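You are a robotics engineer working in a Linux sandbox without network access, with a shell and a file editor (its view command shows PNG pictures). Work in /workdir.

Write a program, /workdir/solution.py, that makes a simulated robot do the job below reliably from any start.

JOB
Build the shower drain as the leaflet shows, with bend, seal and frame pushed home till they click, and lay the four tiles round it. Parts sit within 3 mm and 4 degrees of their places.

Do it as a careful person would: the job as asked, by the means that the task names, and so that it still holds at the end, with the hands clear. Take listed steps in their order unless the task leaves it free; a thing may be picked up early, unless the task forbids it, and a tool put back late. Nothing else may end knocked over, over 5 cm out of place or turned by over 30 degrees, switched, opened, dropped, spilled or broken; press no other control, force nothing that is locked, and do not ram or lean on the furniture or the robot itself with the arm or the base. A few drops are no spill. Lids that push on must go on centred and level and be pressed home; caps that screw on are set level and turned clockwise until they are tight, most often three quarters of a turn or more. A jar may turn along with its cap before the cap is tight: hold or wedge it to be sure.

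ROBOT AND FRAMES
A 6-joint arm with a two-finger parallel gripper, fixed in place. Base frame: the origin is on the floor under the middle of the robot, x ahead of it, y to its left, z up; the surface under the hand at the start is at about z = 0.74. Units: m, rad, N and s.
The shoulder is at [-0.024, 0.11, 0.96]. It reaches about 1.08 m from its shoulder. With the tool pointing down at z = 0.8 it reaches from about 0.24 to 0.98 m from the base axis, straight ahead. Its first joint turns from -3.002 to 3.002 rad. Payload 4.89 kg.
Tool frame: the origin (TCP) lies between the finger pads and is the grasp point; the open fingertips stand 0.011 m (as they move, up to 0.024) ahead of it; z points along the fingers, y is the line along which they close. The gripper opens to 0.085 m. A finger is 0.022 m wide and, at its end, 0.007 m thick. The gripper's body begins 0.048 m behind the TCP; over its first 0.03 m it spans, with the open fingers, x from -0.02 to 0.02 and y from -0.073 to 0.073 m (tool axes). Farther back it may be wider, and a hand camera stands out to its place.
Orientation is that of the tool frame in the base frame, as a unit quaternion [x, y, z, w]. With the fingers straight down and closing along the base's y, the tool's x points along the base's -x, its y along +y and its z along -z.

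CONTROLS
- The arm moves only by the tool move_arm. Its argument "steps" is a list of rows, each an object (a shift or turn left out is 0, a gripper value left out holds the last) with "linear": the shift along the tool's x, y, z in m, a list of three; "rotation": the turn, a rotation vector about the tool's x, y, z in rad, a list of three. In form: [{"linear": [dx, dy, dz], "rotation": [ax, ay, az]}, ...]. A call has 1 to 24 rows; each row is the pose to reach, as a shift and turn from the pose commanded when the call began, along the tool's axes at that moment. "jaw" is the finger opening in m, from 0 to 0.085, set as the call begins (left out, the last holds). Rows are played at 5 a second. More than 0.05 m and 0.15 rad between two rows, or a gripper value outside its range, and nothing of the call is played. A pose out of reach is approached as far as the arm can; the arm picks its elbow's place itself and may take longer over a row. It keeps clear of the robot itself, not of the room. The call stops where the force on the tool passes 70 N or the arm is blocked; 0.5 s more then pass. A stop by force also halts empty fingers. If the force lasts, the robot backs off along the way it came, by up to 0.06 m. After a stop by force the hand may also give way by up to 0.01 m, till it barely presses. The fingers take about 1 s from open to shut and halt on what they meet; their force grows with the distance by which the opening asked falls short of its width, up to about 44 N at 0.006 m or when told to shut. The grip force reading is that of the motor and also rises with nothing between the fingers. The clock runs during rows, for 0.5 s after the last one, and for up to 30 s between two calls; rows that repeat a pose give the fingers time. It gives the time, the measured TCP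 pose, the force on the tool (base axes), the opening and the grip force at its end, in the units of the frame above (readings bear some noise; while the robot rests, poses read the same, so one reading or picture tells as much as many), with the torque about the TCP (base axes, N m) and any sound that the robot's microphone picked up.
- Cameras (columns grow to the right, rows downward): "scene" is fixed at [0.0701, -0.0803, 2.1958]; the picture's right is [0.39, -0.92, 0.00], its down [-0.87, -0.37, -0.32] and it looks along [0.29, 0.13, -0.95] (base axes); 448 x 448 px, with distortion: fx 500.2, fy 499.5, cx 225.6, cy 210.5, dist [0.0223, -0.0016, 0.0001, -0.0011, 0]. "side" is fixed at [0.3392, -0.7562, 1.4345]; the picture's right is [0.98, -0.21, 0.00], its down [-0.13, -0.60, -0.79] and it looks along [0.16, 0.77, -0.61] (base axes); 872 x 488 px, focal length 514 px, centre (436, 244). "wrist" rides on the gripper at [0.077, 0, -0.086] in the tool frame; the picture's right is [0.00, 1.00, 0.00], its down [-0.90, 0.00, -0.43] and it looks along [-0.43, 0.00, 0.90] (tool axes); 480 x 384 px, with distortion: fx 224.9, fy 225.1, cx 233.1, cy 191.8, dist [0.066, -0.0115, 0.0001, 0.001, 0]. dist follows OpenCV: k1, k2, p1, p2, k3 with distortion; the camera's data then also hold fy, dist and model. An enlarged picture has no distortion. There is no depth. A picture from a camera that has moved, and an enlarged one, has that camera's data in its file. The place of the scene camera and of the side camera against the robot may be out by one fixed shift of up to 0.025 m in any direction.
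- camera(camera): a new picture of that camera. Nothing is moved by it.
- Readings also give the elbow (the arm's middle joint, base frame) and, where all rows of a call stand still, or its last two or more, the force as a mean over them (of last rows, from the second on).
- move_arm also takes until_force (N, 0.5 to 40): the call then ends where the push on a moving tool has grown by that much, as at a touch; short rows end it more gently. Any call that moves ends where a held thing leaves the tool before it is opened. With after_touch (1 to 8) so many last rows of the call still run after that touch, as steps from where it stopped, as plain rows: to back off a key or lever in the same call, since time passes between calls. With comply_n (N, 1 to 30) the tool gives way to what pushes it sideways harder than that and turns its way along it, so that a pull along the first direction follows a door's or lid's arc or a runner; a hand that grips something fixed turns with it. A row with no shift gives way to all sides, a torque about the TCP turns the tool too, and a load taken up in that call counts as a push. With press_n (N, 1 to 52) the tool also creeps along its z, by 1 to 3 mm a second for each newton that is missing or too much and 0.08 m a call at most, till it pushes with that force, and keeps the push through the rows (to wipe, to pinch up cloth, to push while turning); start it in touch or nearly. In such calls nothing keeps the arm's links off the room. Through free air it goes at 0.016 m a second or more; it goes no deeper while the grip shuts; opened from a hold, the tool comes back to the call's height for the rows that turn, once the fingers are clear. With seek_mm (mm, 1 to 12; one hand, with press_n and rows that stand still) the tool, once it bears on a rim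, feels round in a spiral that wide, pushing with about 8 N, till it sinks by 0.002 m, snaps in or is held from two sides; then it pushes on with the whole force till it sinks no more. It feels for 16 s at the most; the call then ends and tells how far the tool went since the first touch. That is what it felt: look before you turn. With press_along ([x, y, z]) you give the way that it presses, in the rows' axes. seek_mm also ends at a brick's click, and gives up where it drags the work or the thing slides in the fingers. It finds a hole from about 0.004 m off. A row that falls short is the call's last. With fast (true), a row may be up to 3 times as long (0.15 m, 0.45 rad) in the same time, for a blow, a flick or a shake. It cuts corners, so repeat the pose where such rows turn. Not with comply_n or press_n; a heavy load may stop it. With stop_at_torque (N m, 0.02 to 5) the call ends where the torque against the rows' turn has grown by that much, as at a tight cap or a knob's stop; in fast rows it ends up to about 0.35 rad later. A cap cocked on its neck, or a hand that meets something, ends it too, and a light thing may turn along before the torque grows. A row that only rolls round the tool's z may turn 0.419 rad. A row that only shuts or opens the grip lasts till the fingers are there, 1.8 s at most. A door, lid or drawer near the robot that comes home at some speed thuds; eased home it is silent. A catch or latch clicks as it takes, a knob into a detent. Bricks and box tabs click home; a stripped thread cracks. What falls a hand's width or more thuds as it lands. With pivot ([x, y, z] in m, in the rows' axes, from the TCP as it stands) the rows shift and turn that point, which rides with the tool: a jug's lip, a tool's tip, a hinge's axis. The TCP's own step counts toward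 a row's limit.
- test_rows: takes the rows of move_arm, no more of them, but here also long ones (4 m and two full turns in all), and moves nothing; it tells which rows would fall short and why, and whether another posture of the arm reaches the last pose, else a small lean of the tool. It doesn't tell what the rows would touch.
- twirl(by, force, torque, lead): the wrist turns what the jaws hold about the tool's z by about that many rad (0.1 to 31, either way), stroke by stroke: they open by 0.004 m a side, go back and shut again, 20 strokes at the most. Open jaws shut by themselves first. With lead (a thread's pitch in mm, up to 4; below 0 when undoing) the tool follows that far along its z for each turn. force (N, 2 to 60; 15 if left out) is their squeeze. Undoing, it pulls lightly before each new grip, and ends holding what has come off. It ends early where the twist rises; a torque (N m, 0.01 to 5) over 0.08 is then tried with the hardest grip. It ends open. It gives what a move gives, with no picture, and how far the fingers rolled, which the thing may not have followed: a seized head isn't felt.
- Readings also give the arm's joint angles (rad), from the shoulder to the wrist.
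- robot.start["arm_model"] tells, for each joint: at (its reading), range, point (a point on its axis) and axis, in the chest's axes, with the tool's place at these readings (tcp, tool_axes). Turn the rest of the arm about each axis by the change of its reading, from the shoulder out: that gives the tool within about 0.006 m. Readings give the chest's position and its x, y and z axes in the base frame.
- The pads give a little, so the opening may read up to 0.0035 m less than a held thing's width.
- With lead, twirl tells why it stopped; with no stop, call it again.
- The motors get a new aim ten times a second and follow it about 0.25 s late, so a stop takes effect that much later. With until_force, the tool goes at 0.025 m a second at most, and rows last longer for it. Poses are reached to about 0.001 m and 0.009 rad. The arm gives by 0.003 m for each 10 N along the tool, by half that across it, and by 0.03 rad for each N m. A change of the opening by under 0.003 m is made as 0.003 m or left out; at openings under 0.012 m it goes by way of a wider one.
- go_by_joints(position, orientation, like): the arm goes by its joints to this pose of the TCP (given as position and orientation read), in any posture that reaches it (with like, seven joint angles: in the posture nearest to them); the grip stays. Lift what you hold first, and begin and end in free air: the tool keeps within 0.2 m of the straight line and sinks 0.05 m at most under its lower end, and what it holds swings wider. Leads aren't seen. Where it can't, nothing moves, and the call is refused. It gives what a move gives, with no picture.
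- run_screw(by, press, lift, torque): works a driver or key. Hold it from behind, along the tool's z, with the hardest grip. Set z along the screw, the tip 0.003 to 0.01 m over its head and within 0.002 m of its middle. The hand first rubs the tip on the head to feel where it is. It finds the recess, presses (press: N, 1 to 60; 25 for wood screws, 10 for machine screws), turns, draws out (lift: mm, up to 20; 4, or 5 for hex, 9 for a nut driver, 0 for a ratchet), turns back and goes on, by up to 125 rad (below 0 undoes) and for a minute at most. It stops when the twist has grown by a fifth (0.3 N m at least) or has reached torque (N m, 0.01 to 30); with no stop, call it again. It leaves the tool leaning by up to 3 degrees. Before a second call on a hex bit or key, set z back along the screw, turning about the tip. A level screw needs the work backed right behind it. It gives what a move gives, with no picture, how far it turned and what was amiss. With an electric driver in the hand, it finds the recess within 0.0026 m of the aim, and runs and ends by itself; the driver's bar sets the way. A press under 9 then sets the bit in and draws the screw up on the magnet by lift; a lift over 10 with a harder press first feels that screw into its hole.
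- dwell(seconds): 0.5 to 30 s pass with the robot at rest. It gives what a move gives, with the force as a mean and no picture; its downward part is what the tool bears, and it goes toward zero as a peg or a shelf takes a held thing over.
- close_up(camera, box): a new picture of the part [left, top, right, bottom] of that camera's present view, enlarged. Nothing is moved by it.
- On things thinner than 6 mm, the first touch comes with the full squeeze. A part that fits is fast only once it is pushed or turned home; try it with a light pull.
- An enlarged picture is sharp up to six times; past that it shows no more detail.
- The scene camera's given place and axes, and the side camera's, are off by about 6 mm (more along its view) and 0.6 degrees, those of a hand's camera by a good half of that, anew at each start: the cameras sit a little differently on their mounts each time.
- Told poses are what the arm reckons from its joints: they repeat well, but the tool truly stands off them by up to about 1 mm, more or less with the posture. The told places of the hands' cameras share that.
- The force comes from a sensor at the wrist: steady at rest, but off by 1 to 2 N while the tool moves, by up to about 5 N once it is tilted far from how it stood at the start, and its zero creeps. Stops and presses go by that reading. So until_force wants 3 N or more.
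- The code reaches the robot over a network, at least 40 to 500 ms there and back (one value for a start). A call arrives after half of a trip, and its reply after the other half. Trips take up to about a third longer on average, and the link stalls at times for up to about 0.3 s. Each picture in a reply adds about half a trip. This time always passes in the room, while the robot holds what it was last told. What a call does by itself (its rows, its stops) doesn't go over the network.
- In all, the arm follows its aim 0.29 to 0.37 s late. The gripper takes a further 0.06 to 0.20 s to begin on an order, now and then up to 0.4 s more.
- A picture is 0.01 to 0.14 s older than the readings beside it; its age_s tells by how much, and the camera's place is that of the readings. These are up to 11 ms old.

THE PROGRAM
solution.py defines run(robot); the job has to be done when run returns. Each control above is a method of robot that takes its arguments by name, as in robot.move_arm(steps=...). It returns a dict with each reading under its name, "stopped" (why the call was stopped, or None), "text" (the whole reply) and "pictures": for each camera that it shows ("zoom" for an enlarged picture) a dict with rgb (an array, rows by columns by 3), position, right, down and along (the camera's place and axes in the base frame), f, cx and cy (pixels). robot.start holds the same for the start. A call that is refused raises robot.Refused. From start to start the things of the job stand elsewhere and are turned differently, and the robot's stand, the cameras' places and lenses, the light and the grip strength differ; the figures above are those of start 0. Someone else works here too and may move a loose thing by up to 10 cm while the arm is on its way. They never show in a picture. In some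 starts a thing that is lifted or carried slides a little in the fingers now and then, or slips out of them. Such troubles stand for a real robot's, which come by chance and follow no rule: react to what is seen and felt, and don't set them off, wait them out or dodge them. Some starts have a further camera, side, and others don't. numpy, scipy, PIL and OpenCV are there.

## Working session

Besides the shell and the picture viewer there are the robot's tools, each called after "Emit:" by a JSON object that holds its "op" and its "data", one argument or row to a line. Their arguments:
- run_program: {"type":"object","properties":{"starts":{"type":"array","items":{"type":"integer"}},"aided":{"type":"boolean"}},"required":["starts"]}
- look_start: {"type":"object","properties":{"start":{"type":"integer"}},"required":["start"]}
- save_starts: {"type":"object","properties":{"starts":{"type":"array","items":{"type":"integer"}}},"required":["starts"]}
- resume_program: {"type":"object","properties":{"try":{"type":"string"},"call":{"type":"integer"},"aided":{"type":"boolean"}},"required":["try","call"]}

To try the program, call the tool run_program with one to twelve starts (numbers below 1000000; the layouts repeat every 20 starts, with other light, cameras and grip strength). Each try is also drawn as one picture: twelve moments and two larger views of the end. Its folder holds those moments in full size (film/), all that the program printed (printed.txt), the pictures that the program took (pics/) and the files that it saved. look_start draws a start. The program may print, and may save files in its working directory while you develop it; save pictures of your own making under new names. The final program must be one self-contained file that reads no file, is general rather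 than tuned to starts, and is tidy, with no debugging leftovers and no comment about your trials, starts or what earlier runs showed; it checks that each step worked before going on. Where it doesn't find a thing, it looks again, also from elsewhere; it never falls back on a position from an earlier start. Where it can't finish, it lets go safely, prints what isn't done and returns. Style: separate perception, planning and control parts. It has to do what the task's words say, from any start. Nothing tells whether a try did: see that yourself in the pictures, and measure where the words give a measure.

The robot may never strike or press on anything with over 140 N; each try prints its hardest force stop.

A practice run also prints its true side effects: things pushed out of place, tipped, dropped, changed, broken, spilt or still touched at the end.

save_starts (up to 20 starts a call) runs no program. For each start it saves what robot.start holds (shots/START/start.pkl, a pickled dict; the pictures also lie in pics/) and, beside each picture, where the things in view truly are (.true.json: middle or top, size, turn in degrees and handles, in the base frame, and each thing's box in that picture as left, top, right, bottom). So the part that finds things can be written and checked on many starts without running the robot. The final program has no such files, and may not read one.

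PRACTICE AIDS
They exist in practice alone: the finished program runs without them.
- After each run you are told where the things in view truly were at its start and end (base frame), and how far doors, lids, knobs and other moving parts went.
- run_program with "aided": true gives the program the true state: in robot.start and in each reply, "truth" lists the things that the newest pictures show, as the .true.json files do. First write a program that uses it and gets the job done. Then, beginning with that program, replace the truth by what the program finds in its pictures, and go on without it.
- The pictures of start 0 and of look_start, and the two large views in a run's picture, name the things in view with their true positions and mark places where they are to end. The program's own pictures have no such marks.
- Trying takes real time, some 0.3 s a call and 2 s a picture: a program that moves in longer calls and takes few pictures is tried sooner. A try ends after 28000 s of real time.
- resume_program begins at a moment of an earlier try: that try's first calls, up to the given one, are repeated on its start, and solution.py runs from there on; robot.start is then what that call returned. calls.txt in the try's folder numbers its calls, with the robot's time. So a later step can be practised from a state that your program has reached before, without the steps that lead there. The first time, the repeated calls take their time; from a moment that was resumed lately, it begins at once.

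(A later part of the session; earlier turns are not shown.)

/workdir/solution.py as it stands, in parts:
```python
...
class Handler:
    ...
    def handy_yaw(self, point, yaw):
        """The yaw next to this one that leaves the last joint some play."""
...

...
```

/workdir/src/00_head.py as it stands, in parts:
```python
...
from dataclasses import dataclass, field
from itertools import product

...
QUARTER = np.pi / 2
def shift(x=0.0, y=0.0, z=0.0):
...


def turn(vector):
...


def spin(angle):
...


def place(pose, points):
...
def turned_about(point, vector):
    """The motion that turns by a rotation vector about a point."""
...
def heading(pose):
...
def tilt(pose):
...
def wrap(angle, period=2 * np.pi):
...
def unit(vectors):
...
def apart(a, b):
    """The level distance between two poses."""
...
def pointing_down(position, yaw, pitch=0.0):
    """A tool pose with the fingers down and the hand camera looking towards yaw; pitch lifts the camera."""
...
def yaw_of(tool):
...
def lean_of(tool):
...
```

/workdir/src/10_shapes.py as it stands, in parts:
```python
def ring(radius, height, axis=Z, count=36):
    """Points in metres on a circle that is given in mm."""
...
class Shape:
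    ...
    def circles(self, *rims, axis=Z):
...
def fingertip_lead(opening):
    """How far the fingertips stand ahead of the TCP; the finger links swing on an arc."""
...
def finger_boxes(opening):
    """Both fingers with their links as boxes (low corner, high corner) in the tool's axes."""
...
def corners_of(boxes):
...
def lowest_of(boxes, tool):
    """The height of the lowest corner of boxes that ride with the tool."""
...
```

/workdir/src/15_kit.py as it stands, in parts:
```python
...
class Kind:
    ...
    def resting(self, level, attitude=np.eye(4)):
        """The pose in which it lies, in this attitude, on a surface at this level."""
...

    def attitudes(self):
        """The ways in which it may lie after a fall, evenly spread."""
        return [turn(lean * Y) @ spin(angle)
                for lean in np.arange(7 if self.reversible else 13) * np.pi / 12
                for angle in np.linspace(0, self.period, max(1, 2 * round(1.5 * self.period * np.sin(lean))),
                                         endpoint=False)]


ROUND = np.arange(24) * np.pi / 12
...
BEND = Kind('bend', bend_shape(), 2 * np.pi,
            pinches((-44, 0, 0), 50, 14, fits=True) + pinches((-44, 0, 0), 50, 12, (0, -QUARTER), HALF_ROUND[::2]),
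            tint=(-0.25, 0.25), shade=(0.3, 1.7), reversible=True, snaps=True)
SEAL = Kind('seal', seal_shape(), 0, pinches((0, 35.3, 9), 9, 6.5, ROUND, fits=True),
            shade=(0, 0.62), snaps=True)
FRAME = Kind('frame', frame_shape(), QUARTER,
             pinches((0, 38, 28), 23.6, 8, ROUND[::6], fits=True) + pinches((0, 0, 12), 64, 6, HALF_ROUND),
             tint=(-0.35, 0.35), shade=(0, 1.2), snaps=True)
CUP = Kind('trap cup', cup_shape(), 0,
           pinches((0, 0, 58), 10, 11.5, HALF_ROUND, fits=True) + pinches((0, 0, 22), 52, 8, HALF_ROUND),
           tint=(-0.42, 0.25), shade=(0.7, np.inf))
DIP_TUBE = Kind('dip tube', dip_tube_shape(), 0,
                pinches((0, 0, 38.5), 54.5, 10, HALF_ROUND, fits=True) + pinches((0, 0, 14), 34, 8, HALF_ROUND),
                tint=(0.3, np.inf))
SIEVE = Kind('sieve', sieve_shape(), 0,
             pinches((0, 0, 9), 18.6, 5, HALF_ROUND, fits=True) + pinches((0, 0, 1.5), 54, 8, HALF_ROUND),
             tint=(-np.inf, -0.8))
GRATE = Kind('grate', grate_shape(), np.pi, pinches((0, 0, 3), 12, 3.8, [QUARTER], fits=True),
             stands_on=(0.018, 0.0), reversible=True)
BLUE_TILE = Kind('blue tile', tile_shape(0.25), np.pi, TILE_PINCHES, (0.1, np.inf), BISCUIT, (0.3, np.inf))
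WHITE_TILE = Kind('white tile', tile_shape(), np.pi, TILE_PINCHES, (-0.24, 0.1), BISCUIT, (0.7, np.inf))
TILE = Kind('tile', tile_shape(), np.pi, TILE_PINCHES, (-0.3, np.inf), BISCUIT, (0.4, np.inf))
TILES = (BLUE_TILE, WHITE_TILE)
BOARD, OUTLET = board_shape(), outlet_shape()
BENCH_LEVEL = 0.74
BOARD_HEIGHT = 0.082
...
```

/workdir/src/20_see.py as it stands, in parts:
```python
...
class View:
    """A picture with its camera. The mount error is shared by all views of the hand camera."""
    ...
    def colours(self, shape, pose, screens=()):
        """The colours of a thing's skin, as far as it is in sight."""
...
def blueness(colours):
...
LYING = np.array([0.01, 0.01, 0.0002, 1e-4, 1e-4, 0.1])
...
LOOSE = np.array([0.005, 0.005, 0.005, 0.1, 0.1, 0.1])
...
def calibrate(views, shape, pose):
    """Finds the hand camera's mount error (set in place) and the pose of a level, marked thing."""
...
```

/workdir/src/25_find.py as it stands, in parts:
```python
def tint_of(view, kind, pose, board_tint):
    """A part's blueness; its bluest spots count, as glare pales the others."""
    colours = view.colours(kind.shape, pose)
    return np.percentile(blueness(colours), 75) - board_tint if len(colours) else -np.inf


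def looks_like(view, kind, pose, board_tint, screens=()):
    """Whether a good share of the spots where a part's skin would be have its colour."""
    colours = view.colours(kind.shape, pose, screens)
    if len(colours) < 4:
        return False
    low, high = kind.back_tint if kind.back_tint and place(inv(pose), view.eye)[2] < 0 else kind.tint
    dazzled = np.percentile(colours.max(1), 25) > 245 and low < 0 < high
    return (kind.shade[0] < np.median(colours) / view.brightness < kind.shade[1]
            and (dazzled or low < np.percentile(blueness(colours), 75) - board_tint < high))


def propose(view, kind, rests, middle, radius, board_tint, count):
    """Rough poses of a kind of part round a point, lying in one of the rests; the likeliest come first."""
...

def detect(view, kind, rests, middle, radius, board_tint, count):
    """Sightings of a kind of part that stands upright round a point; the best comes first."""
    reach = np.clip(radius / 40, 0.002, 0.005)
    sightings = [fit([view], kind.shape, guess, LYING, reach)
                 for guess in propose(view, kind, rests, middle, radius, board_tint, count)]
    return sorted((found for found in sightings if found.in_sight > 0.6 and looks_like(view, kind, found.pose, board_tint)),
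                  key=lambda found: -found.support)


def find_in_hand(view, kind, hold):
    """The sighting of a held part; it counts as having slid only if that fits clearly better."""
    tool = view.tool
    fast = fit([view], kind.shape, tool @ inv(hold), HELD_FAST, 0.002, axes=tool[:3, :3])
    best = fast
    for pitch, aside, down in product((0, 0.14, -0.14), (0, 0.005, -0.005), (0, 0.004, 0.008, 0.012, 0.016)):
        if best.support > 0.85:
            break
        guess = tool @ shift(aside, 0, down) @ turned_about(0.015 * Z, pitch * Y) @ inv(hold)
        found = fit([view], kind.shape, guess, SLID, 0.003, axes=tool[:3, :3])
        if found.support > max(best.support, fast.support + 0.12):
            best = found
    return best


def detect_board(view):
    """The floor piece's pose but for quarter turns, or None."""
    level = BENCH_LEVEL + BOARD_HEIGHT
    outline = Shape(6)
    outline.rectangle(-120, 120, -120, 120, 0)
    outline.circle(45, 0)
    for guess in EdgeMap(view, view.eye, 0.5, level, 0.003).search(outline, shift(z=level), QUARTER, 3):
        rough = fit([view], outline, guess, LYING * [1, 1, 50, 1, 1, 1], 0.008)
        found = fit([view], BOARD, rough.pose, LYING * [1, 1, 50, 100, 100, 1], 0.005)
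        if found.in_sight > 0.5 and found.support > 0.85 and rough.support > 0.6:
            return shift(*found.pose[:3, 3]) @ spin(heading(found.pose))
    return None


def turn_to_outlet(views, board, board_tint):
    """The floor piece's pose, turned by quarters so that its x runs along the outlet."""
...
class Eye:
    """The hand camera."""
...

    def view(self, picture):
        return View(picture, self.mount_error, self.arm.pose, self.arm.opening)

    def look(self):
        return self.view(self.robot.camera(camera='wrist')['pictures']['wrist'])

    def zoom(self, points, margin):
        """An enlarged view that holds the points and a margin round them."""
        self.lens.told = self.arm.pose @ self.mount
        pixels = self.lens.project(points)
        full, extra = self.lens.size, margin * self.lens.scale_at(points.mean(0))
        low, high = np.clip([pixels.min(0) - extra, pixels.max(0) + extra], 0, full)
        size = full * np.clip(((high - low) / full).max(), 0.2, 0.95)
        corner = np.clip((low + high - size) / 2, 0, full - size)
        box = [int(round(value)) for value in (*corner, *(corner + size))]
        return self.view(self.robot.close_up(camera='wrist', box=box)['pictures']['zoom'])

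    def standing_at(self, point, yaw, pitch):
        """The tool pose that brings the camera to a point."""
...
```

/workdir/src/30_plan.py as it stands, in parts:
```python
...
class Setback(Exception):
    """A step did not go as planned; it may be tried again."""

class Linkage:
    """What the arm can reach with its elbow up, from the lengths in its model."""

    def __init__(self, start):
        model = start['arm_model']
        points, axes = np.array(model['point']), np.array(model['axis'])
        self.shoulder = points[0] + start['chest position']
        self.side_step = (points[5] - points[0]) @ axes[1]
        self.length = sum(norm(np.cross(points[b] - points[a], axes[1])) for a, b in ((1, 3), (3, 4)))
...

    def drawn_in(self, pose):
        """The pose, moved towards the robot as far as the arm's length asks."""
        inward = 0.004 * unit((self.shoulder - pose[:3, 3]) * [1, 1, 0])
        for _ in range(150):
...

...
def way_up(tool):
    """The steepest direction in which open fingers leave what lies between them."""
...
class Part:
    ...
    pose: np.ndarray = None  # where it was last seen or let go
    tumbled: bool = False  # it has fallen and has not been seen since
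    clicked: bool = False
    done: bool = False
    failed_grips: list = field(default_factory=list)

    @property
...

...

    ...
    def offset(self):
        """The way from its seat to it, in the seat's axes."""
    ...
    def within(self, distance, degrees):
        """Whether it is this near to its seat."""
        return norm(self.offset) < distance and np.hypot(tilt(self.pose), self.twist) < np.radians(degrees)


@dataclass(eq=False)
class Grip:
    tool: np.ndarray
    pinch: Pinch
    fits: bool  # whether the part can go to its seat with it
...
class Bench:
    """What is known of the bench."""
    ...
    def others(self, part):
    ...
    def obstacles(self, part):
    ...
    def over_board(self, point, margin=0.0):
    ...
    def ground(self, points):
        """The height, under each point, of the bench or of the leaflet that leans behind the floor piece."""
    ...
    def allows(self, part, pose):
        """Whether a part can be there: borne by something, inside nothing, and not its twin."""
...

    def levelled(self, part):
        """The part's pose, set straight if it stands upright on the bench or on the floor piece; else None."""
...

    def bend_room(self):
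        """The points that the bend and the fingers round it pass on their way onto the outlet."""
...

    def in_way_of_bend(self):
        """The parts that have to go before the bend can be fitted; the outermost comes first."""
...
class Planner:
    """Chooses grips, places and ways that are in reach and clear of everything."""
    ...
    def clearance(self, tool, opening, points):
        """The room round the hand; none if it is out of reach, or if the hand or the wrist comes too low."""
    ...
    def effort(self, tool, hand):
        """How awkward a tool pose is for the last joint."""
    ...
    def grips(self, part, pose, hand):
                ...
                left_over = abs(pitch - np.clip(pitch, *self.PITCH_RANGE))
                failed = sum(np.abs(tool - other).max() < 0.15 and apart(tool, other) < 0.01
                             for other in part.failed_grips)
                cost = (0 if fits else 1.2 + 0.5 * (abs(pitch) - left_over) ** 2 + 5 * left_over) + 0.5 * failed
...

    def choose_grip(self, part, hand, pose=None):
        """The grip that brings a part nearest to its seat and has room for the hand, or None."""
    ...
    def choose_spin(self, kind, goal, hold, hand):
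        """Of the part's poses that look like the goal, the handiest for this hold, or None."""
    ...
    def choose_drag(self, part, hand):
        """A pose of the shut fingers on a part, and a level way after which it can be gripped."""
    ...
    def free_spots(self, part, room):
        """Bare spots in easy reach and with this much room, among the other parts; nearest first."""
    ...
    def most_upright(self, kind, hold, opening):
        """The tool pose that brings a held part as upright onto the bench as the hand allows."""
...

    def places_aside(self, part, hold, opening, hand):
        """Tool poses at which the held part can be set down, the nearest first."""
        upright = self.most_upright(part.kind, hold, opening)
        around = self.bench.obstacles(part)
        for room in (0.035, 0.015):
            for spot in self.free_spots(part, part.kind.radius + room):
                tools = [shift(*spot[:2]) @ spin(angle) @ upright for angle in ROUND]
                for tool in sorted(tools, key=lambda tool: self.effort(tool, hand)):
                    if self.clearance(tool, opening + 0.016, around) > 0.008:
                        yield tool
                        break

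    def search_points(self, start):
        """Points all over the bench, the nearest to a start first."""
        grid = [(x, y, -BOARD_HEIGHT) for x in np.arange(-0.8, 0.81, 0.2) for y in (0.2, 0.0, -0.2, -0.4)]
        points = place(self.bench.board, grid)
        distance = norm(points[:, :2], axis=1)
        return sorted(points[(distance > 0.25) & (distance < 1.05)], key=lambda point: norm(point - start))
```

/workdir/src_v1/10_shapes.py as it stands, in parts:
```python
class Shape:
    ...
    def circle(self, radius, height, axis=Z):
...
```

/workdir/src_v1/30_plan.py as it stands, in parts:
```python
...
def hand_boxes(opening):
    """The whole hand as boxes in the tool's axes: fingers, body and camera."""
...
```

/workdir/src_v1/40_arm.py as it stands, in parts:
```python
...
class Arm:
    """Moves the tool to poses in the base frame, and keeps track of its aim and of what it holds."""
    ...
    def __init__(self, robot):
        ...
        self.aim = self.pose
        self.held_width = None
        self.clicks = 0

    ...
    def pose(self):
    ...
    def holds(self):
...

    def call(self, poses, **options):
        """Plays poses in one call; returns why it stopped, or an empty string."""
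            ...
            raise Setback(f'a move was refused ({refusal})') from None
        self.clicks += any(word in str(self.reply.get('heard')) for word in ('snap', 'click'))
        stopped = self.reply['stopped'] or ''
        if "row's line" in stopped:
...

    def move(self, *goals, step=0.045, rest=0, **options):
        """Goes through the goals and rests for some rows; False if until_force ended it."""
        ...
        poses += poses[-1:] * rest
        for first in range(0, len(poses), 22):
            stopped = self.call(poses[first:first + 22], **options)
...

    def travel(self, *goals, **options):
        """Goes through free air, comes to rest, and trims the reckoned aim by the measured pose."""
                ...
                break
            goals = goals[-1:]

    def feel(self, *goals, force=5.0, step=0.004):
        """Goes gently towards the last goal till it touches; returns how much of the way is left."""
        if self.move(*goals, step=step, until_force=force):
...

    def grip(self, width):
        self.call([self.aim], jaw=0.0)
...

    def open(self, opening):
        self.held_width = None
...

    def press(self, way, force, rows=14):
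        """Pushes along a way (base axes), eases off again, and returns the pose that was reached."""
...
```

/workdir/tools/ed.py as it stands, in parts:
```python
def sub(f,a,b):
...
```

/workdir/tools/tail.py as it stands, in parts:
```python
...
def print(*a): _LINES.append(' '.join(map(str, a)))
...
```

```bash
cd /workdir && cat > src/50_job.py <<'EOF'
# ======================================================================================
# The job
# ======================================================================================

class Scout:
    """Takes the hand camera round and keeps what is known of the bench up to date."""

    def __init__(self, robot):
        self.arm = Arm(robot)
        self.eye = Eye(robot, self.arm)
        self.linkage = self.arm.linkage
        self.bench = None
        self.planner = None
        self.held = None  # the part in the hand
        self.hold = None  # the tool's pose in that part's axes

    def go_over(self, tool, **options):
        """Rises clear of everything, and only then travels to over a pose."""
        clear, *goals = self.planner.route(self.arm.aim, tool, self.held, self.hold)
        if clear[2, 3] > self.arm.aim[2, 3] + 0.003:
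            self.arm.move(clear)
        self.arm.travel(*goals, **options)

    def look_from(self, point, yaw, pitch):
        self.arm.travel(self.linkage.drawn_in(self.eye.standing_at(point, yaw, pitch)), jaw=0.085)
        return self.eye.look()

    def overview(self, azimuth, distance=0.62):
        return self.look_from(place(spin(azimuth), (distance, 0, BENCH_LEVEL + 0.47)), azimuth + QUARTER, 0.2)

    def look_at(self, points, distance, slants):
        """Enlarged views of some points from above, one for each sideways slant."""
        middle = (points.min(0) + points.max(0)) / 2
        yaw = self.linkage.handy_yaw(middle, yaw_of(self.arm.aim), 2.4)
        views = []
        for slant in slants:
            eye = middle + distance * place(spin(yaw), (-0.2, slant, 1))
            self.go_over(self.eye.standing_at(eye, yaw, 0), jaw=0.085)
            views.append(self.eye.zoom(points, 0.015))
        return views

    def find_board(self):
        for distance, degrees in product((0.62, 0.5, 0.72), (0, -18, 18, -36, 36, -54, 54, -72)):
            board = detect_board(self.overview(np.radians(degrees), distance))
            if board is not None and self.measure_board(board):
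                return
        raise Setback('the floor piece was not found')

    def measure_board(self, board):
        """Finds, from its tile marks, the floor piece's pose and the hand camera's true place."""
        bearing = self.linkage.bearing(pointing_down(board[:3, 3], 0))
        sides = np.sort(wrap(heading(board) + np.arange(4) * QUARTER - bearing))
        views = []
        for stands in ([(-0.19, 0.0, 0.29, -0.2), (0.0, 0.07, 0.3, 0.3)], [(-0.03, 0.0, 0.15, 0.0)]):
            sides = sides[::-1]
            for side, (*point, pitch) in product(sides, stands):
                eye = board[:3, 3] + place(spin(bearing + side), point)
                views.append(self.look_from(eye, bearing + np.clip(side, -2.5, 2.5), pitch))
            found = calibrate(views, BOARD, board)
            tint = np.median(blueness(np.vstack([view.colours(BOARD, found.pose) for view in views])))
            board = turn_to_outlet(views, found.pose, tint) if found.support > 0.7 else None
            if board is None:
                self.eye.mount_error[:] = 0
                return False
        self.bench = Bench(board, tint)
        self.planner = Planner(self.bench, self.linkage)
        self.arm.move(shift(z=0.15) @ self.arm.aim)
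        return True

    def take_stock(self):
        """Looks the bench over and notes where the parts lie."""
        bench = self.bench
        ahead = np.arctan2(bench.board[1, 3], bench.board[0, 3])
        bench.views = [self.overview(ahead + azimuth) for azimuth in np.radians(np.arange(-54, 55, 18))]
        for part in bench.parts:
            if part.kind not in TILES:
                for found in survey(bench.views, part.kind, bench.level, bench.tint, 1):
                    bench.note(part, found.pose)
        for found in survey(bench.views, TILE, bench.level, bench.tint, 4):
            kind = colour_of_tile(bench.views, found.pose, bench.tint)
            unseen = [part for part in bench.parts if part.kind in TILES and part.lost]
            bench.note(max(unseen, key=lambda part: part.kind is kind), found.pose)

    def identify(self, part, views, guesses, spread, reach):
        """The best sighting of a part that any of the guesses leads to, or None."""
        bench, screens = self.bench, self.bench.screens(part)
        best = None
        for guess in guesses:
            found = fit(views, part.kind.shape, guess, spread, reach, screens)
            if (found.support > (best.support if best else 0.55) and bench.allows(part, found.pose)
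                    and any(looks_like(view, part.kind, found.pose, bench.tint, screens) for view in views)):
                best = found
        return best

    def look_closely(self, part):
        """Measures a part that stands upright, from where the hand will come down on it; False if it is gone."""
        bench, grip = self.bench, self.planner.choose_grip(part, self.arm.aim)
        yaw = self.linkage.handy_yaw(part.middle, yaw_of(grip.tool if grip else self.arm.aim), 2.7)
        self.go_over(pointing_down((*part.middle[:2], part.pose[2, 3] + 0.145), yaw), jaw=0.085)
        view = self.eye.zoom(part.hull, 0.02)
        guesses = propose(view, part.kind, [shift(z=part.pose[2, 3])], part.middle, 0.03, bench.tint, 2)
        found = self.identify(part, [view], [part.pose] + guesses, LYING, 0.002)
        if found is None or found.support < 0.7 or found.in_sight < 0.5:
            return False
        bench.note(part, found.pose)
        return True

    def measure(self, part, pose):
        """Measures a part, in any attitude, from two sides; False if it is not near that pose."""
        views = self.look_at(place(pose, part.kind.shape.hull), 0.18, (-0.3, 0.3))
        guesses = [pose] + ([part.seat] if apart(pose, part.seat) < 0.025 else [])
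        found = self.identify(part, views, guesses, LOOSE, 0.004)
        if found is not None:
            self.bench.note(part, found.pose)
        return found is not None

    def seek(self, part, point, thorough):
        """Seeks a part round a point, lying flat or, if thorough, anyhow; False if it is not there."""
        bench, kind = self.bench, part.kind
        views = self.look_at((*point[:2], bench.level) + ring(170, 40), 0.3, (0.3, -0.3, 0) if thorough else (0,))
        found = None
        for attitudes in [kind.attitudes(np.pi)] + ([kind.attitudes(np.pi / 12)] if thorough else []):
            if found is None or found.support < 0.85:
                rests = [kind.resting(*rest) for rest in product(bench.levels(kind, point), attitudes)]
                guesses = propose(views[-1], kind, rests, point, 0.15, bench.tint, 3)
                guesses = list(islice((guess for guess in guesses if bench.allows(part, guess)), 16))
                found = self.identify(part, views, guesses + ([found.pose] if found else []),
                                      LOOSE if thorough else LYING, 0.006)
        return found is not None and found.support > 0.65 and self.measure(part, found.pose)

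    def locate(self, part):
        """Finds a part where it was, else near there, else anywhere on the bench."""
        if not part.lost:
            stands_free = self.bench.levelled(part.kind, part.pose) is not None and not part.within(0.03, 20)
            if (stands_free and self.look_closely(part)) or self.measure(part, part.pose):
                return
        if part.pose is not None and self.seek(part, part.middle, True):
            return
        for thorough, point in product((False, True), self.planner.search_points(part)):
            if self.seek(part, point, thorough):
                return
        raise Defeat(f'the {part.kind.name} was not found')

    def check_hold(self):
        """Measures how the held part sits in the fingers."""
        kind = self.held.kind
        view = self.eye.zoom(place(self.arm.pose @ inv(self.hold), kind.shape.hull), 0.012)
        found = find_in_hand(view, kind, self.hold)
        if found.support < 0.5:
            raise Setback('it does not sit in the fingers as it should')
        self.hold = inv(found.pose) @ view.tool


class Handler(Scout):
    """Picks up, sets down and shifts the parts."""

    def approach(self, tool, opening):
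        """Brings the open fingers down to a pose, feeling their way."""
        near = self.linkage.drawn_in(shift(*0.04 * way_up(tool)) @ tool)
        self.go_over(near, jaw=opening)
        self.arm.travel(near)
        if self.arm.feel(tool, step=0.005) > 0.002:
            raise Setback('the fingers met something on their way down')

    def grasp(self, part, grip):
        part.tried_grips.append(grip.tool)
        self.approach(grip.tool, grip.pinch.opening)
        self.arm.grip(grip.pinch.width)
        self.held, self.hold = part, inv(part.pose) @ self.arm.pose

    def pick_up(self, part, grip):
        arm, way_out = self.arm, self.planner.way_out(part)
        self.grasp(part, grip)
        if way_out.any():
            arm.move(shift(z=0.0015) @ arm.aim, shift(*way_out + 0.0015 * Z) @ arm.aim, step=0.006)
        arm.move(self.linkage.drawn_in(shift(z=0.02) @ arm.aim), step=0.01)

    def let_go(self, play=0.008):
        part, self.held = self.held, None
        part.pose = self.arm.pose @ inv(self.hold)
        part.lost = not self.arm.holds()
        self.arm.open(self.arm.opening + play)

    def set_aside(self):
        """Sets the held part down on a free spot of the bench, as upright as the hand allows."""
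        arm, part = self.arm, self.held
        part.pose = arm.pose @ inv(self.hold)
        for tool in islice(self.planner.places_aside(part, self.hold, arm.opening, arm.aim), 3):
            self.go_over(tool)
            arm.move(shift(z=0.07) @ tool)
            if arm.feel(shift(z=-0.002) @ tool, step=0.005) < 0.02:
                break
        else:
            raise Setback('there is no free spot to set it down')
        self.let_go(0.016)
        if lean_of(tool) > 0.3:
            arm.move(shift(*0.003 * Z - (part.kind.radius + 0.02) * unit(tool[:3, 2] * [1, 1, 0])) @ arm.aim, step=0.015)
        part.lost = tilt(part.pose) > 0.2
        part.pose = part.kind.resting(self.bench.level, shift(*part.pose[:2, 3]) @ spin(heading(part.pose)))

    def drag(self, tool, goal, opening):
        """Sets the fingertips on a part, bears lightly on it, and takes it along to a goal."""
        arm = self.arm
        self.go_over(tool, jaw=opening)
        arm.travel(self.linkage.drawn_in(shift(z=0.02) @ tool))
        if not 0 < arm.feel(shift(z=-0.012) @ tool, force=4, step=0.002) < 0.018:
            raise Setback('the fingers did not come down on it')
        force = arm.bear(7)
        sunk = shift(z=arm.aim[2, 3] - tool[2, 3])
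        lag = 0.00033 * force * unit((goal - tool)[:3, 3])
        arm.move(sunk @ shift(*lag) @ goal, step=0.004, rest=1)
        arm.move(self.linkage.drawn_in(shift(*0.01 * Z + lag) @ goal))

    def free(self, part):
        """Drags a part that cannot be gripped to where it can."""
        tool, way = self.planner.choose_drag(part, self.arm.aim)
        part.pose, part.lost = shift(*way) @ part.pose, True
        self.drag(tool, shift(*way) @ tool, 0.0)

    def push_side(self, point, way, run_up, force):
        """Pushes a straight side on the floor piece along a way, up to a point, with both fingertips."""
        point = point - 0.011 * way + (0.003 + fingertip_lead(0.08)) * Z
        tools = [pointing_down(point, np.arctan2(way[1], way[0]) + flip) for flip in (0, np.pi)]
        tool = min(tools, key=lambda pose: self.planner.effort(pose, self.arm.aim))
        self.approach(shift(*-run_up * way) @ tool, 0.08)
        self.arm.feel(tool, force=force, step=0.003)
        self.arm.move(shift(*-0.004 * way) @ self.arm.aim)


class Fitter(Handler):
    """Does the leaflet's steps."""

    def bring(self, goal):
        """Brings the held part to over a goal, and returns the tool's pose at that goal."""
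        goal = self.planner.choose_spin(self.held.kind, goal, self.hold, self.arm.aim)
        if goal is None:
            raise Setback('its place cannot be reached with this grip')
        self.go_over(goal @ self.hold)
        self.check_hold()
        return goal @ self.hold

    def thread(self, tool, way, gap, enough, force):
        """Feeds the held part along a way from a gap before the tool pose; True once at most enough is left.

        Where it catches on an edge, it is drawn back a little and tried to the side.
        """
        arm = self.arm
        arm.travel(shift(*-gap * way) @ tool)
        left = arm.feel(tool, force=force)
        first = unit(np.cross(way, tool[:3, 1]))
        for k in range(9):
            if left <= enough:
                return True
            aside = turn(2.4 * k * way)[:3, :3] @ first * 0.0006 * np.sqrt(1 + k)
            back = shift(*-0.002 * way) @ arm.aim
            left = arm.feel(back, shift(*aside - (left + 0.002) * way) @ tool, shift(*aside) @ tool,
                            force=force, step=0.003)
        if left > enough:
            arm.move(shift(*-(gap + 0.004) * way) @ tool, step=0.008)
        return left <= enough

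    def lower_in(self, part, floor, force=6.0):
        """Lowers the held part into the drain till it sits, or the fingertips are at floor over the board."""
        top = self.bench.top
        for _ in range(2):
            tool = self.bring(part.seat)
            short = max(top + floor + 0.001 - lowest_of(finger_boxes(self.arm.opening), tool), -0.001)
            if self.thread(shift(z=short) @ tool, -Z, top + 0.014 - part.seat[2, 3] - short, 0.003, force):
                self.let_go(0.006)
                return
        raise Setback('it does not go in')

    def press_home(self, part):
        """Presses the seal or the frame down, with a fingertip on either side, till it clicks."""
        arm, clicks = self.arm, self.arm.clicks
        point = place(self.bench.board, (0, 0, fingertip_lead(0.064)))
        bearing = self.linkage.bearing(pointing_down(point, 0))
        for turn_by in (0, QUARTER, -QUARTER / 2):
            tool = pointing_down(point, bearing + turn_by)
            self.go_over(tool, jaw=0.064)
            arm.move(shift(z=0.022) @ tool)
            arm.feel(shift(z=-0.002) @ tool)
            arm.press(-Z, 50)
            arm.move(shift(z=0.022) @ tool)
            if arm.clicks > clicks:
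                return
        raise Setback('it did not click')

    def push_bend_home(self):
        clicks = self.arm.clicks
        for rows in (14, 24):
            if self.arm.clicks == clicks:
                self.arm.press(-self.bench.board[:3, 0], 52, rows)
        self.let_go(0.016)

    def fit_bend(self, part):
        arm, inward = self.arm, -self.bench.board[:3, 0]
        before = self.bring(shift(*-0.034 * inward) @ part.seat)
        arm.move(shift(z=0.055) @ before)
        if arm.feel(before, step=0.005) > 0:
            self.bench.doubt_near(part, 0.2)
            raise Setback('something lies in front of the outlet')
        for _ in range(2):
            arm.travel(shift(*-0.034 * inward) @ part.seat @ self.hold)
            self.check_hold()
            if self.thread(part.seat @ self.hold, inward, 0.03, 0.019, 10):
                self.push_bend_home()
                return
        raise Setback('it does not go on the outlet')

    def fit_grate(self, part):
        """Dips one corner into the frame, slides it against the rim there, and lays the grate flat."""
        arm, frame = self.arm, self.bench.part(FRAME)
        seat = part.seat @ shift(*frame.offset[:2]) @ spin(frame.twist)
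        tool = self.bring(seat)
        corner = seat[:3, 0] + seat[:3, 1]
        dipped = turned_about(seat[:3, 3], 0.035 * np.cross(Z, corner)) @ tool
        arm.travel(shift(*0.014 * Z - 0.0015 * corner) @ dipped)
        arm.feel(shift(*0.0055 * Z - 0.0015 * corner) @ dipped, step=0.002)
        arm.move(shift(*0.0055 * Z + 0.0012 * corner) @ dipped, shift(*0.0035 * Z + 0.0012 * corner) @ dipped,
                 shift(*0.0015 * Z + 0.0012 * corner) @ tool, step=0.0008)
        arm.feel(shift(*-0.001 * Z + 0.0005 * corner) @ tool, step=0.001)
        self.let_go()

    def lay_tile(self, part):
        """Sets the tile down with room for a finger between it and the frame, then slides it in."""
        arm, inward = self.arm, part.seat[:3, 1]
        tool = self.bring(shift(*-0.014 * inward) @ part.seat)
        arm.travel(shift(z=0.016) @ tool)
        if arm.feel(shift(z=-0.001) @ tool, step=0.003) > 0.007:
            raise Setback('it does not come down on the floor piece')
        self.let_go(0.005)
        self.push_side(part.seat[:3, 3] - 0.025 * inward, inward, 0.02, 8)
        part.pose = shift(*0.014 * inward) @ part.pose

    def fit(self, part):
        """Takes the held part to its seat."""
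        if part.kind is BEND:
            self.fit_bend(part)
        elif part.kind in (SEAL, FRAME):
            self.lower_in(part, 0.0, 12.0 if part.kind is FRAME else 6.0)
        elif part.kind in (CUP, SIEVE):
            self.lower_in(part, -0.02)
        elif part.kind is DIP_TUBE:
            self.lower_in(part, 0.003)
        elif part.kind is GRATE:
            self.fit_grate(part)
        else:
            self.lay_tile(part)

    def settle(self, part):
        """Corrects a part that is nearly at its seat without lifting it; False if that will not do."""
        aside, height = norm(part.offset[:2]), part.offset[2]
        if part.kind is BEND and part.within(0.024, 30) and norm(place(inv(part.seat), part.pose[:3, 3])[1:]) < 0.005:
            grip = self.planner.choose_grip(part, self.arm.aim)
            if grip is None:
                raise Setback('the fingers cannot get at it')
            self.grasp(part, grip)
            self.arm.move(part.seat @ shift(part.offset[0]) @ self.hold, step=0.002)
            self.push_bend_home()
        elif part.kind is FRAME and aside < 0.003 and tilt(part.pose) < 0.06 and abs(part.twist) > 0.04:
            for way in self.bench.board[:3, :2].T:
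                self.push_side(self.bench.board[:3, 3] - 0.044 * way + height * Z, way, 0.033, 12)
        elif part.kind in (SEAL, FRAME) and aside < 0.005 and height < 0.015 and tilt(part.pose) < 0.2:
            self.press_home(part)
        elif part.kind in TILES and part.within(0.025, 15) and height < 0.002:
            goal = part.seat @ spin(heading(inv(part.seat) @ part.pose) - part.twist) @ inv(part.pose)
            tools = [part.pose @ pointing_down((0.01 + fingertip_lead(0.08)) * Z, yaw) for yaw in (QUARTER, -QUARTER)]
            tool = min(tools, key=lambda pose: self.planner.effort(pose, self.arm.aim))
            self.drag(tool, goal @ tool, 0.08)
        else:
            return False
        part.corrections += 1
        return True

    def shift_part(self, part, to_seat):
        """Takes a part to its seat or out of the way; one that lies badly is first turned or dragged."""
        grip = self.planner.choose_grip(part, self.arm.aim)
        if grip is None:
            self.free(part)
            return
        self.pick_up(part, grip)
        if to_seat and grip.fits:
            self.fit(part)
        else:
            self.set_aside()

    def empty_hand(self):
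        if self.held and self.arm.holds():
            self.set_aside()
        elif self.held:
            self.let_go()

    def advance(self, part):
        """Looks where a part is, and takes it one step further unless it is home."""
        self.empty_hand()
        seen = []
        while lost := [other for other in self.bench.parts if other.lost]:
            self.locate(lost[0])
            seen.append(lost[0])
        blocking = self.bench.in_way_of_bend() if part.kind is BEND and not part.within(0.024, 30) else []
        target = blocking[0] if blocking else part
        if target not in seen:
            self.locate(target)
        if target is not part:
            self.shift_part(target, False)
        elif part.is_home():
            part.done = True
        elif not self.settle(part):
            self.shift_part(part, True)

    def install(self, part):
        part.done = False
        for _ in range(16):
            clicks = self.arm.clicks
            try:
                self.advance(part)
            except Setback as setback:
                print(f'{part.kind.name}: {setback}')
            part.clicked |= self.arm.clicks > clicks
            if part.done:
                return
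        if self.held or part.lost or not part.within(0.004, 5):
            raise Defeat(f'the {part.kind.name} could not be fitted')

    def build(self):
        self.find_board()
        self.take_stock()
        for part in self.bench.parts:
            self.install(part)
        for part in self.bench.parts:
            if part.kind in (BEND, GRATE) + TILES:
                part.corrections += 3
                self.install(part)

    def finish(self):
        """Lets go of whatever is held, takes the hand clear, and tells what is left to do."""
        if self.bench is None:
            print('Not done: all steps')
            return
        for step in (self.empty_hand, lambda: self.go_over(shift(z=0.1) @ self.arm.aim)):
            try:
                step()
            except Setback as setback:
                print(setback)
        left = [part.kind.name for part in self.bench.parts if not part.done]
        print('Not done: ' + ', '.join(left) if left else 'The drain is built and the tiles are laid.')


def run(robot):
    fitter = Fitter(robot)
    try:
        fitter.build()
    except (Setback, Defeat) as reason:
        print(f'Stopping: {reason}')
    fitter.finish()
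EOF
python3 - <<'EOF'
exec(open('/workdir/tools/ed.py').read())
sub('src/00_head.py','from itertools import product','from itertools import islice, product')
sub('src/15_kit.py','''    def attitudes(self):
        """The ways in which it may lie after a fall, evenly spread."""
        return [turn(lean * Y) @ spin(angle)
                for lean in np.arange(7 if self.reversible else 13) * np.pi / 12
''','''    def attitudes(self, step):
        """The ways in which it may lie after a fall, with leans that are a step apart."""
        return [turn(lean * Y) @ spin(angle)
                for lean in np.arange(0, 0.01 + (QUARTER if self.reversible else np.pi), step)
''')
sub('src/25_find.py','''    outline.circle(45, 0)
    for guess in''','''    outline.circles((45, 0))
    for _, guess in''')
s=open('/workdir/src/25_find.py').read()
a=s.index('def detect(view'); b=s.index('def find_in_hand')
s=s[:a]+'''def survey(views, kind, level, board_tint, count):
    """The clearest sightings, in overviews, of parts of a kind that stand upright on the bench."""
    rests = [kind.resting(level + height) for height in kind.stands_on]
    sightings = []
    for view in views:
        for guess in propose(view, kind, rests, view.eye, 0.42, board_tint, count + 3):
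            found = fit([view], kind.shape, guess, LYING, 0.005)
            if found.support > 0.75 and found.in_sight > 0.6 and looks_like(view, kind, found.pose, board_tint):
                sightings.append(found)
    distinct = []
    for found in sorted(sightings, key=lambda found: -found.support * min(1.0, found.in_sight + 0.15)):
        if all(apart(found.pose, other.pose) > 0.045 for other in distinct):
            distinct.append(found)
    return distinct[:count]


def colour_of_tile(views, pose, board_tint):
    """The kind of a tile, by the bluest that it looks in the nearest views; glare pales it in the others."""
    nearest = sorted(views, key=lambda view: apart(view.pose, pose))[:3]
    tints = blueness(np.vstack([view.colours(TILE.shape, pose) for view in nearest])) - board_tint
    return BLUE_TILE if len(tints) and np.percentile(tints, 85) > 0.05 else WHITE_TILE


'''+s[b:]
a=s.index('def tint_of'); b=s.index('def looks_like')
s=s[:a]+s[b:]
s=s.replace('''    def view(self, picture):
        return View(picture, self.mount_error, self.arm.pose, self.arm.opening)

    def look(self):
        return self.view(self.robot.camera(camera='wrist')['pictures']['wrist'])
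''','''    def view(self, reply, name):
        self.arm.listen(reply)
        return View(reply['pictures'][name], self.mount_error, self.arm.pose, self.arm.opening)

    def look(self):
        return self.view(self.robot.camera(camera='wrist'), 'wrist')
''').replace("self.view(self.robot.close_up(camera='wrist', box=box)['pictures']['zoom'])","self.view(self.robot.close_up(camera='wrist', box=box), 'zoom')")
open('/workdir/src/25_find.py','w').write(s)

sub('src/30_plan.py','''class Linkage:''','''class Defeat(Exception):
    """The job cannot go on."""


class Linkage:''')
sub('src/30_plan.py','''    def drawn_in(self, pose):''','''    def handy_yaw(self, point, yaw, limit):
        """The yaw next to this one at which the last joint stays within a limit."""
        bearing = self.bearing(pointing_down(point, yaw))
        return bearing + np.clip(wrap(yaw - bearing), -limit, limit)

    def drawn_in(self, pose):''')
sub('src/30_plan.py','''    tumbled: bool = False  # it has fallen and has not been seen since
    clicked: bool = False
    done: bool = False
    failed_grips: list = field(default_factory=list)
''','''    lost: bool = True  # it has not been seen since it may have moved
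    clicked: bool = False
    done: bool = False
    corrections: int = 0
    tried_grips: list = field(default_factory=list)
''')
sub('src/30_plan.py','''np.hypot(tilt(self.pose), self.twist) < np.radians(degrees)
''','''np.hypot(tilt(self.pose), self.twist) < np.radians(degrees)

    def is_home(self):
        """Tiles have no seat that guides them, so they are held to less than the limit at first."""
        share = min(0.5 + 0.1 * self.corrections, 0.9) if self.kind in TILES else 0.9
        return self.within(0.003 * share, 4 * share) and (self.clicked or not self.kind.snaps)
''')
sub('src/30_plan.py','''                failed = sum(np.abs(tool - other).max() < 0.15 and apart(tool, other) < 0.01
                             for other in part.failed_grips)''','''                failed = sum(np.abs(tool - other).max() < 0.15 and apart(tool, other) < 0.01
                             for other in part.tried_grips)''')
s=open('/workdir/src/30_plan.py').read()
a=s.index('    def levelled(self, part):'); b=s.index('    def bend_room')
s=s[:a]+'''    def levels(self, kind, point):
        """The heights on which a part may lie round a point."""
        heights = kind.stands_on + ((0.035, BOARD_HEIGHT) if self.over_board(point, 0.17) else (0.035,))
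        return [self.level + height for height in heights]

    def levelled(self, kind, pose):
        """The pose, set straight if it stands upright on the bench or on the floor piece; else None."""
        upright = spin(heading(pose))
        for height in kind.stands_on + (BOARD_HEIGHT,):
            if tilt(pose) < 0.045 and abs(pose[2, 3] - self.level - height) < 0.0018:
                return shift(*(place(pose, kind.middle) - place(upright, kind.middle))[:2], self.level + height) @ upright
        return None

    def note(self, part, pose):
        """Records a sighting. A tile that was taken for one of the other colour hands over its old record."""
        for other in self.others(part):
            if part.kind in TILES and other.kind in TILES and norm((other.pose - pose)[:3, 3]) < 0.008:
                other.pose, other.lost = part.pose, part.lost
        levelled = self.levelled(part.kind, pose)
        part.pose, part.lost = pose if levelled is None else levelled, False
        if part.kind is GRATE and abs(pose[2, 3] - self.level - max(GRATE.stands_on)) < 0.003:
            self.grate_rest = part.hull

    def doubt_near(self, part, distance):
        """Counts the loose parts round a part's seat as lost."""
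        for other in self.others(part):
            other.lost |= not other.done and apart(other.pose, part.seat) < distance

'''+s[b:]
a=s.index('    def places_aside(self')
s=s[:a]+'''    def places_aside(self, part, hold, opening, hand):
        """Tool poses, well apart, at which the held part can be set down; the nearest comes first."""
        upright = self.most_upright(part.kind, hold, opening)
        around, offered = self.bench.obstacles(part), []
        for spot in np.vstack([self.free_spots(part, part.kind.radius + room) for room in (0.035, 0.015)]):
            if all(norm(spot - other) > 0.1 for other in offered):
                tools = [shift(*spot[:2]) @ spin(angle) @ upright for angle in ROUND]
                for tool in sorted(tools, key=lambda tool: self.effort(tool, hand)):
                    if self.clearance(tool, opening + 0.016, around) > 0.008:
                        offered.append(spot)
                        yield tool
                        break

    def search_points(self, part):
        """Points all over the bench, beginning near where a part was last."""
        grid = [(x, y, 0) for x in np.arange(-0.8, 0.81, 0.2) for y in (0.2, 0.0, -0.2, -0.4)]
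        points = [point for point in place(self.bench.board, grid) if 0.25 < norm(point[:2]) < 1.05]
        start = part.seat if part.pose is None else part.pose
        return sorted(points, key=lambda point: norm(point[:2] - start[:2, 3]))

    def route(self, start, goal, part, hold):
        """Poses from over a start to over a goal, by which the hand and a held part pass over everything."""
        bench = self.bench
        points = corners_of(hand_boxes(0.02) + [[-0.015], [0.015]])
        if part is not None:
            points = np.vstack([points, place(inv(hold), part.kind.shape.hull)])
        ceiling = max(bench.obstacles(part)[:, 2].max(), bench.top + 0.01)

        def raised(tool, least=0.0):
            spots = place(tool, points)
            rise = (np.maximum(bench.ground(spots), ceiling) + 0.016 - spots[:, 2]).max()
            return self.linkage.drawn_in(shift(z=max(rise, least)) @ tool)
        start, goal = raised(start), raised(goal)
        hump = max((raised(tool) - tool)[2, 3] for tool in self.linkage.way(start, goal, 0.03))
        return [raised(start, hump), raised(goal, hump), goal] if hump > 0.003 else [start, goal]


'''
open('/workdir/src/30_plan.py','w').write(s)

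s=open('/workdir/src/40_arm.py').read()
s=s.replace('''        self.clicks += any(word in str(self.reply.get('heard')) for word in ('snap', 'click'))
''','''        self.listen(self.reply)
''').replace('''    def call(self, poses''','''    def listen(self, reply):
        self.clicks += any(word in str(reply.get('heard')) for word in ('snap', 'click'))

    def call(self, poses''')
a=s.index('        for first in range(0, len(poses), 22):'); b=s.index('    def travel')
s=s[:a]+'''        while poses:
            stopped = self.call(poses[:22], **options)
            if self.held_width is not None and not self.holds():
                self.held_width = None
                raise Setback('it slipped out of the fingers')
            if 'as much as was asked' in stopped:
                return False
            if stopped and 'left the tool' not in stopped:
                raise Setback(f'the arm {stopped}')
            poses = poses[np.argmin([norm(pose - self.aim) for pose in poses[:22]]) if stopped else 22:]
        return True

'''+s[b:]
a=s.index('    def grip(self'); b=s.index('    def open(self')
s=s[:a]+'''    def bear(self, force):
        """Makes the touching tool bear down with about this force, and returns the force that it has."""
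        for _ in range(4):
            missing = force - (self.force[2] - self.idle_force[2])
            if abs(missing) < 1.5:
                break
            self.move(shift(z=-np.clip(0.0004 * missing, -0.003, 0.003)) @ self.aim, rest=2)
        return self.force[2] - self.idle_force[2]

    def grip(self, width):
        before = self.opening
        self.call([self.aim], jaw=0.0)
        self.held_width = width
        if not self.holds():
            self.call([self.aim] * 2)
        if not self.holds():
            reached = self.opening
            self.open(before)
            raise Setback(f'the fingers closed to {1000 * reached:.0f} mm, not {1000 * width:.0f} mm')

'''+s[b:]
s=s.replace('''            goals = goals[-1:]

''','''            goals = goals[-1:]
        self.idle_force = self.force

''').replace('''        self.held_width = None
        self.clicks = 0''','''        self.idle_force = self.force  # what the sensor last read in free air
        self.held_width = None
        self.clicks = 0''')
open('/workdir/src/40_arm.py','w').write(s)
EOF
cat tmp/t8.py; ls tmp; cat runs/011_start2/log.txt | cut -c1-220 | head -30
```

```text
# per-circle residuals of the models in look_closely views (LYING fit)
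exec(open('tools/lg.py').read())
D=[load(r) for r in ['010_start0']+[f'011_start{s}' for s in range(1,9)]]
import collections
for who,spread in (('look_closely',LYING*[1,1,.1,1,1,1]),('check_hold',None)):
  for kind in (BEND,SEAL,FRAME,CUP,DIP_TUBE,SIEVE,GRATE,BLUE_TILE,WHITE_TILE):
    R=collections.defaultdict(list); S=[]
    for d in D:
        for i,l in enumerate(d['log']):
            if l['who']!=who or l['kind'] is not kind or l.get('result') is None: continue
            v=vw(d,i)
            if who=='look_closely':
                P=l['result'].copy(); P[2,3]=kind.resting(d['board'][2,3]-0.082+kind.stands_on[0])[2,3]
                f=fit([v],kind.shape,P,spread,0.002)
            else:
                f=fit([v],kind.shape,l['tool']@inv(l['hold']),np.array([.001,.0005,.00002,.01,.0005,.02]),0.002,axes=l['tool'][:3,:3])
            S.append(round(f.support,2))
            if f.support<0.5: continue
            m=EdgeMatch(v,kind.shape,f.pose,0.0012); mis=m.misses(f.pose)
            p=m.points
            if kind in(GRATE,BLUE_TILE,WHITE_TILE,BEND): continue
            r=norm(p[:,:2],axis=1); sq=np.abs(p[:,:2]).max(1)>0.0495
            out=unit(p*[1,1,0]); g=((v.project(place(f.pose,p+1e-3*out))-m.pixels)*m.normals).sum(1)
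            for k in range(len(p)):
                R[(round(1000*(np.abs(p[k,:2]).max() if sq[k] else r[k]),1),round(1000*p[k,2],1),m.weights[k]==1)].append(-mis[k]/g[k] if abs(mis[k])<20 else np.nan)
    print(who,kind.name,*sorted(S)[:12])
    print('    ',' '.join('(%g,%g)%s:%+.2f/%d%%'%(k[0],k[1],'O' if k[2] else 'c',np.nanmedian(a),100*np.mean(np.isfinite(a))) for k,a in sorted(R.items()) if len(a)>60 and np.isfinite(a).any()))
a.png
b.png
cal.py
collect.py
e1.py
err0.npy
m.py
t1.py
t10.py
t11.py
t2.py
t3.py
t4.py
t5.py
t6.py
t7.py
t8.py
t9.py
x004.npy
  32.5 #20 p9 measure_board  True (780.3 26.4 822.5 h-90.0 t0.0) [-1.8  1.5  1.7 -1.7  1.8 -3.8]
  50.7 #34 p16 take_stock  bend(617.7 523.1 765.5 h-87.3 t0.0) seal(500.6 103.4 740.5 h-0.0 t0.0) frame(525.2 -44.2 740.5 h13.7 t0.0) trap cup(786.1 -480.9 740.5 h2.6 t0.0) dip tube(465.9 -215.9 740.5 h-0.3 t0.0) sieve(7
  83.6 #36 p17 look_closely bend True (618.3 522.0 765.6 h-87.4 t0.0) [0.8, 0.25] [([0.634, 0.541, 0.765], 48.0, 90)]
  98.2 #43 p18 check_hold bend moved [ 0.3 -0.3 -0.1] [-0.7  0.2  0.2] [0.83] w49.6 [ 0.7984 -0.1846  0.8776] [([0.798, -0.183, 0.877], -56.0, 90)]
 104.2 #47 p19 check_hold bend moved [ 0.3 -0.2  0.1] [-0.2  0.2 -0. ] [0.78] w49.6 [ 0.7982 -0.1841  0.7765] [([0.798, -0.182, 0.776], 23.0, 90)]
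 107.8   #49 feel [0.7798, -0.1342, 0.7856] F[-1.0, 6.7, -0.4] w49.6/48  row 7: touch
 111.5   #50 fit_bend [0.7799, -0.1107, 0.7866] F[1.0, -36.6, -2.9] w49.6/47 snap 
 118.2 #55 p20 inspect bend None (-0.1 -0.0 0.1 h-0.0 t0.7) [0.78, 0.38] [([0.797, -0.149, 0.776], 1.0, 90)]
 121.8 #57 p21 look_closely seal True (500.7 102.9 740.5 h-0.0 t0.0) [0.71] [([0.5, 0.104, 0.746], -16.0, 0)]
 132.3 #63 p22 check_hold seal moved [ 1.5 -0.6  0.2] [-0.1 -0.5 -0. ] [0.81] w8.8 [0.7817 0.0255 0.8632] [([0.781, 0.027, 0.863], -14.0, 0)]
 138.2 #68 p23 inspect seal None (0.7 0.3 0.8 h0.0 t1.9) [0.77, 0.72] [([0.78, 0.027, 0.817], -13.0, 0)]
 145.9   #71 feel [0.7808, 0.0265, 0.8409] F[-0.1, 0.1, 0.4] w64.4/1  row 5: touch
 149.4   #72 press_home [0.7804, 0.0267, 0.8387] F[-13.4, 2.5, 48.6] w67.2/20 snap 
 152.4   #74 press_home [0.7804, 0.0267, 0.8447] F[-0.2, 0.1, -0.6] w63.6/0  row 1: the held thing left the tool
 155.0 #77 p24 inspect seal None (0.3 -0.6 0.6 h0.1 t1.0) [0.8, 0.8] [([0.78, 0.027, 0.816], -13.0, 0)]
 157.9 #79 p25 look_closely frame True (524.3 -45.1 740.7 h15.5 t0.0) [0.94] [([0.525, -0.044, 0.76], 105.0, 0)]
 168.1 #85 p26 check_hold frame moved [ 0.2 -0.9  0.6] [0.2 0.  0.5] [0.83] w23.6 [0.7801 0.0257 0.8672] [([0.78, 0.026, 0.867], 90.0, 0)]
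 171.5   #87 feel [0.78, 0.0648, 0.8646] F[-0.9, 0.0, -1.9] w23.6/49  row 5: touch
 173.1   #88 feel [0.7802, 0.065, 0.8657] F[-1.8, 0.1, -0.9] w23.6/50  row 5: touch
 178.6 #92 p27 inspect frame None (0.3 -0.3 1.7 h-0.4 t0.3) [0.94, 0.53] [([0.78, 0.027, 0.813], 90.0, 0)]
 183.5   #95 feel [0.781, 0.0264, 0.8435] F[-0.1, 0.1, 0.4] w64.4/0  row 5: touch
 187.1   #96 press_home [0.7806, 0.0261, 0.8418] F[-14.1, 1.6, 49.9] w65.6/21 snap 
 190.1   #98 press_home [0.7803, 0.0265, 0.8493] F[-0.3, 0.2, -0.5] w64.0/0  row 1: the held thing left the tool
 192.7 #101 p28 inspect frame None (0.3 -0.4 0.6 h-0.3 t0.3) [0.98, 0.98] [([0.78, 0.027, 0.812], 90.0, 0)]
 196.6 #103 p29 look_closely trap cup True (786.0 -480.5 740.5 h-3.7 t0.0) [0.8] [([0.786, -0.48, 0.772], 78.0, 0)]
trap cup: the fingers closed to 0 mm, not 10 mm
 206.4 #110 p30 look_closely trap cup False (786.0 -480.5 740.5 h-3.7 t0.0) [0.81] [([0.824, -0.43, 0.772], 78.0, 0)]
 208.4 #112 p31 look_around trap cup True (823.7 -429.9 740.5 h-2.5 t0.0) [0.96, 0.43, 0.37, 0.23] [([0.824, -0.43, 0.772], 78.0, 0)]
 211.0 #114 p32 look_closely trap cup True (823.3 -429.8 740.5 h-1.2 t0.0) [0.8] [([0.824, -0.43, 0.772], 78.0, 0)]
 221.9 #120 p33 check_hold trap cup moved [-0.6  0.   1.1] [-0.4 -0.4 -0. ] [0.9] w9.6 [0.7808 0.0264 0.8794] [([0.781, 0.027, 0.88], 109.0, 0)]
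```

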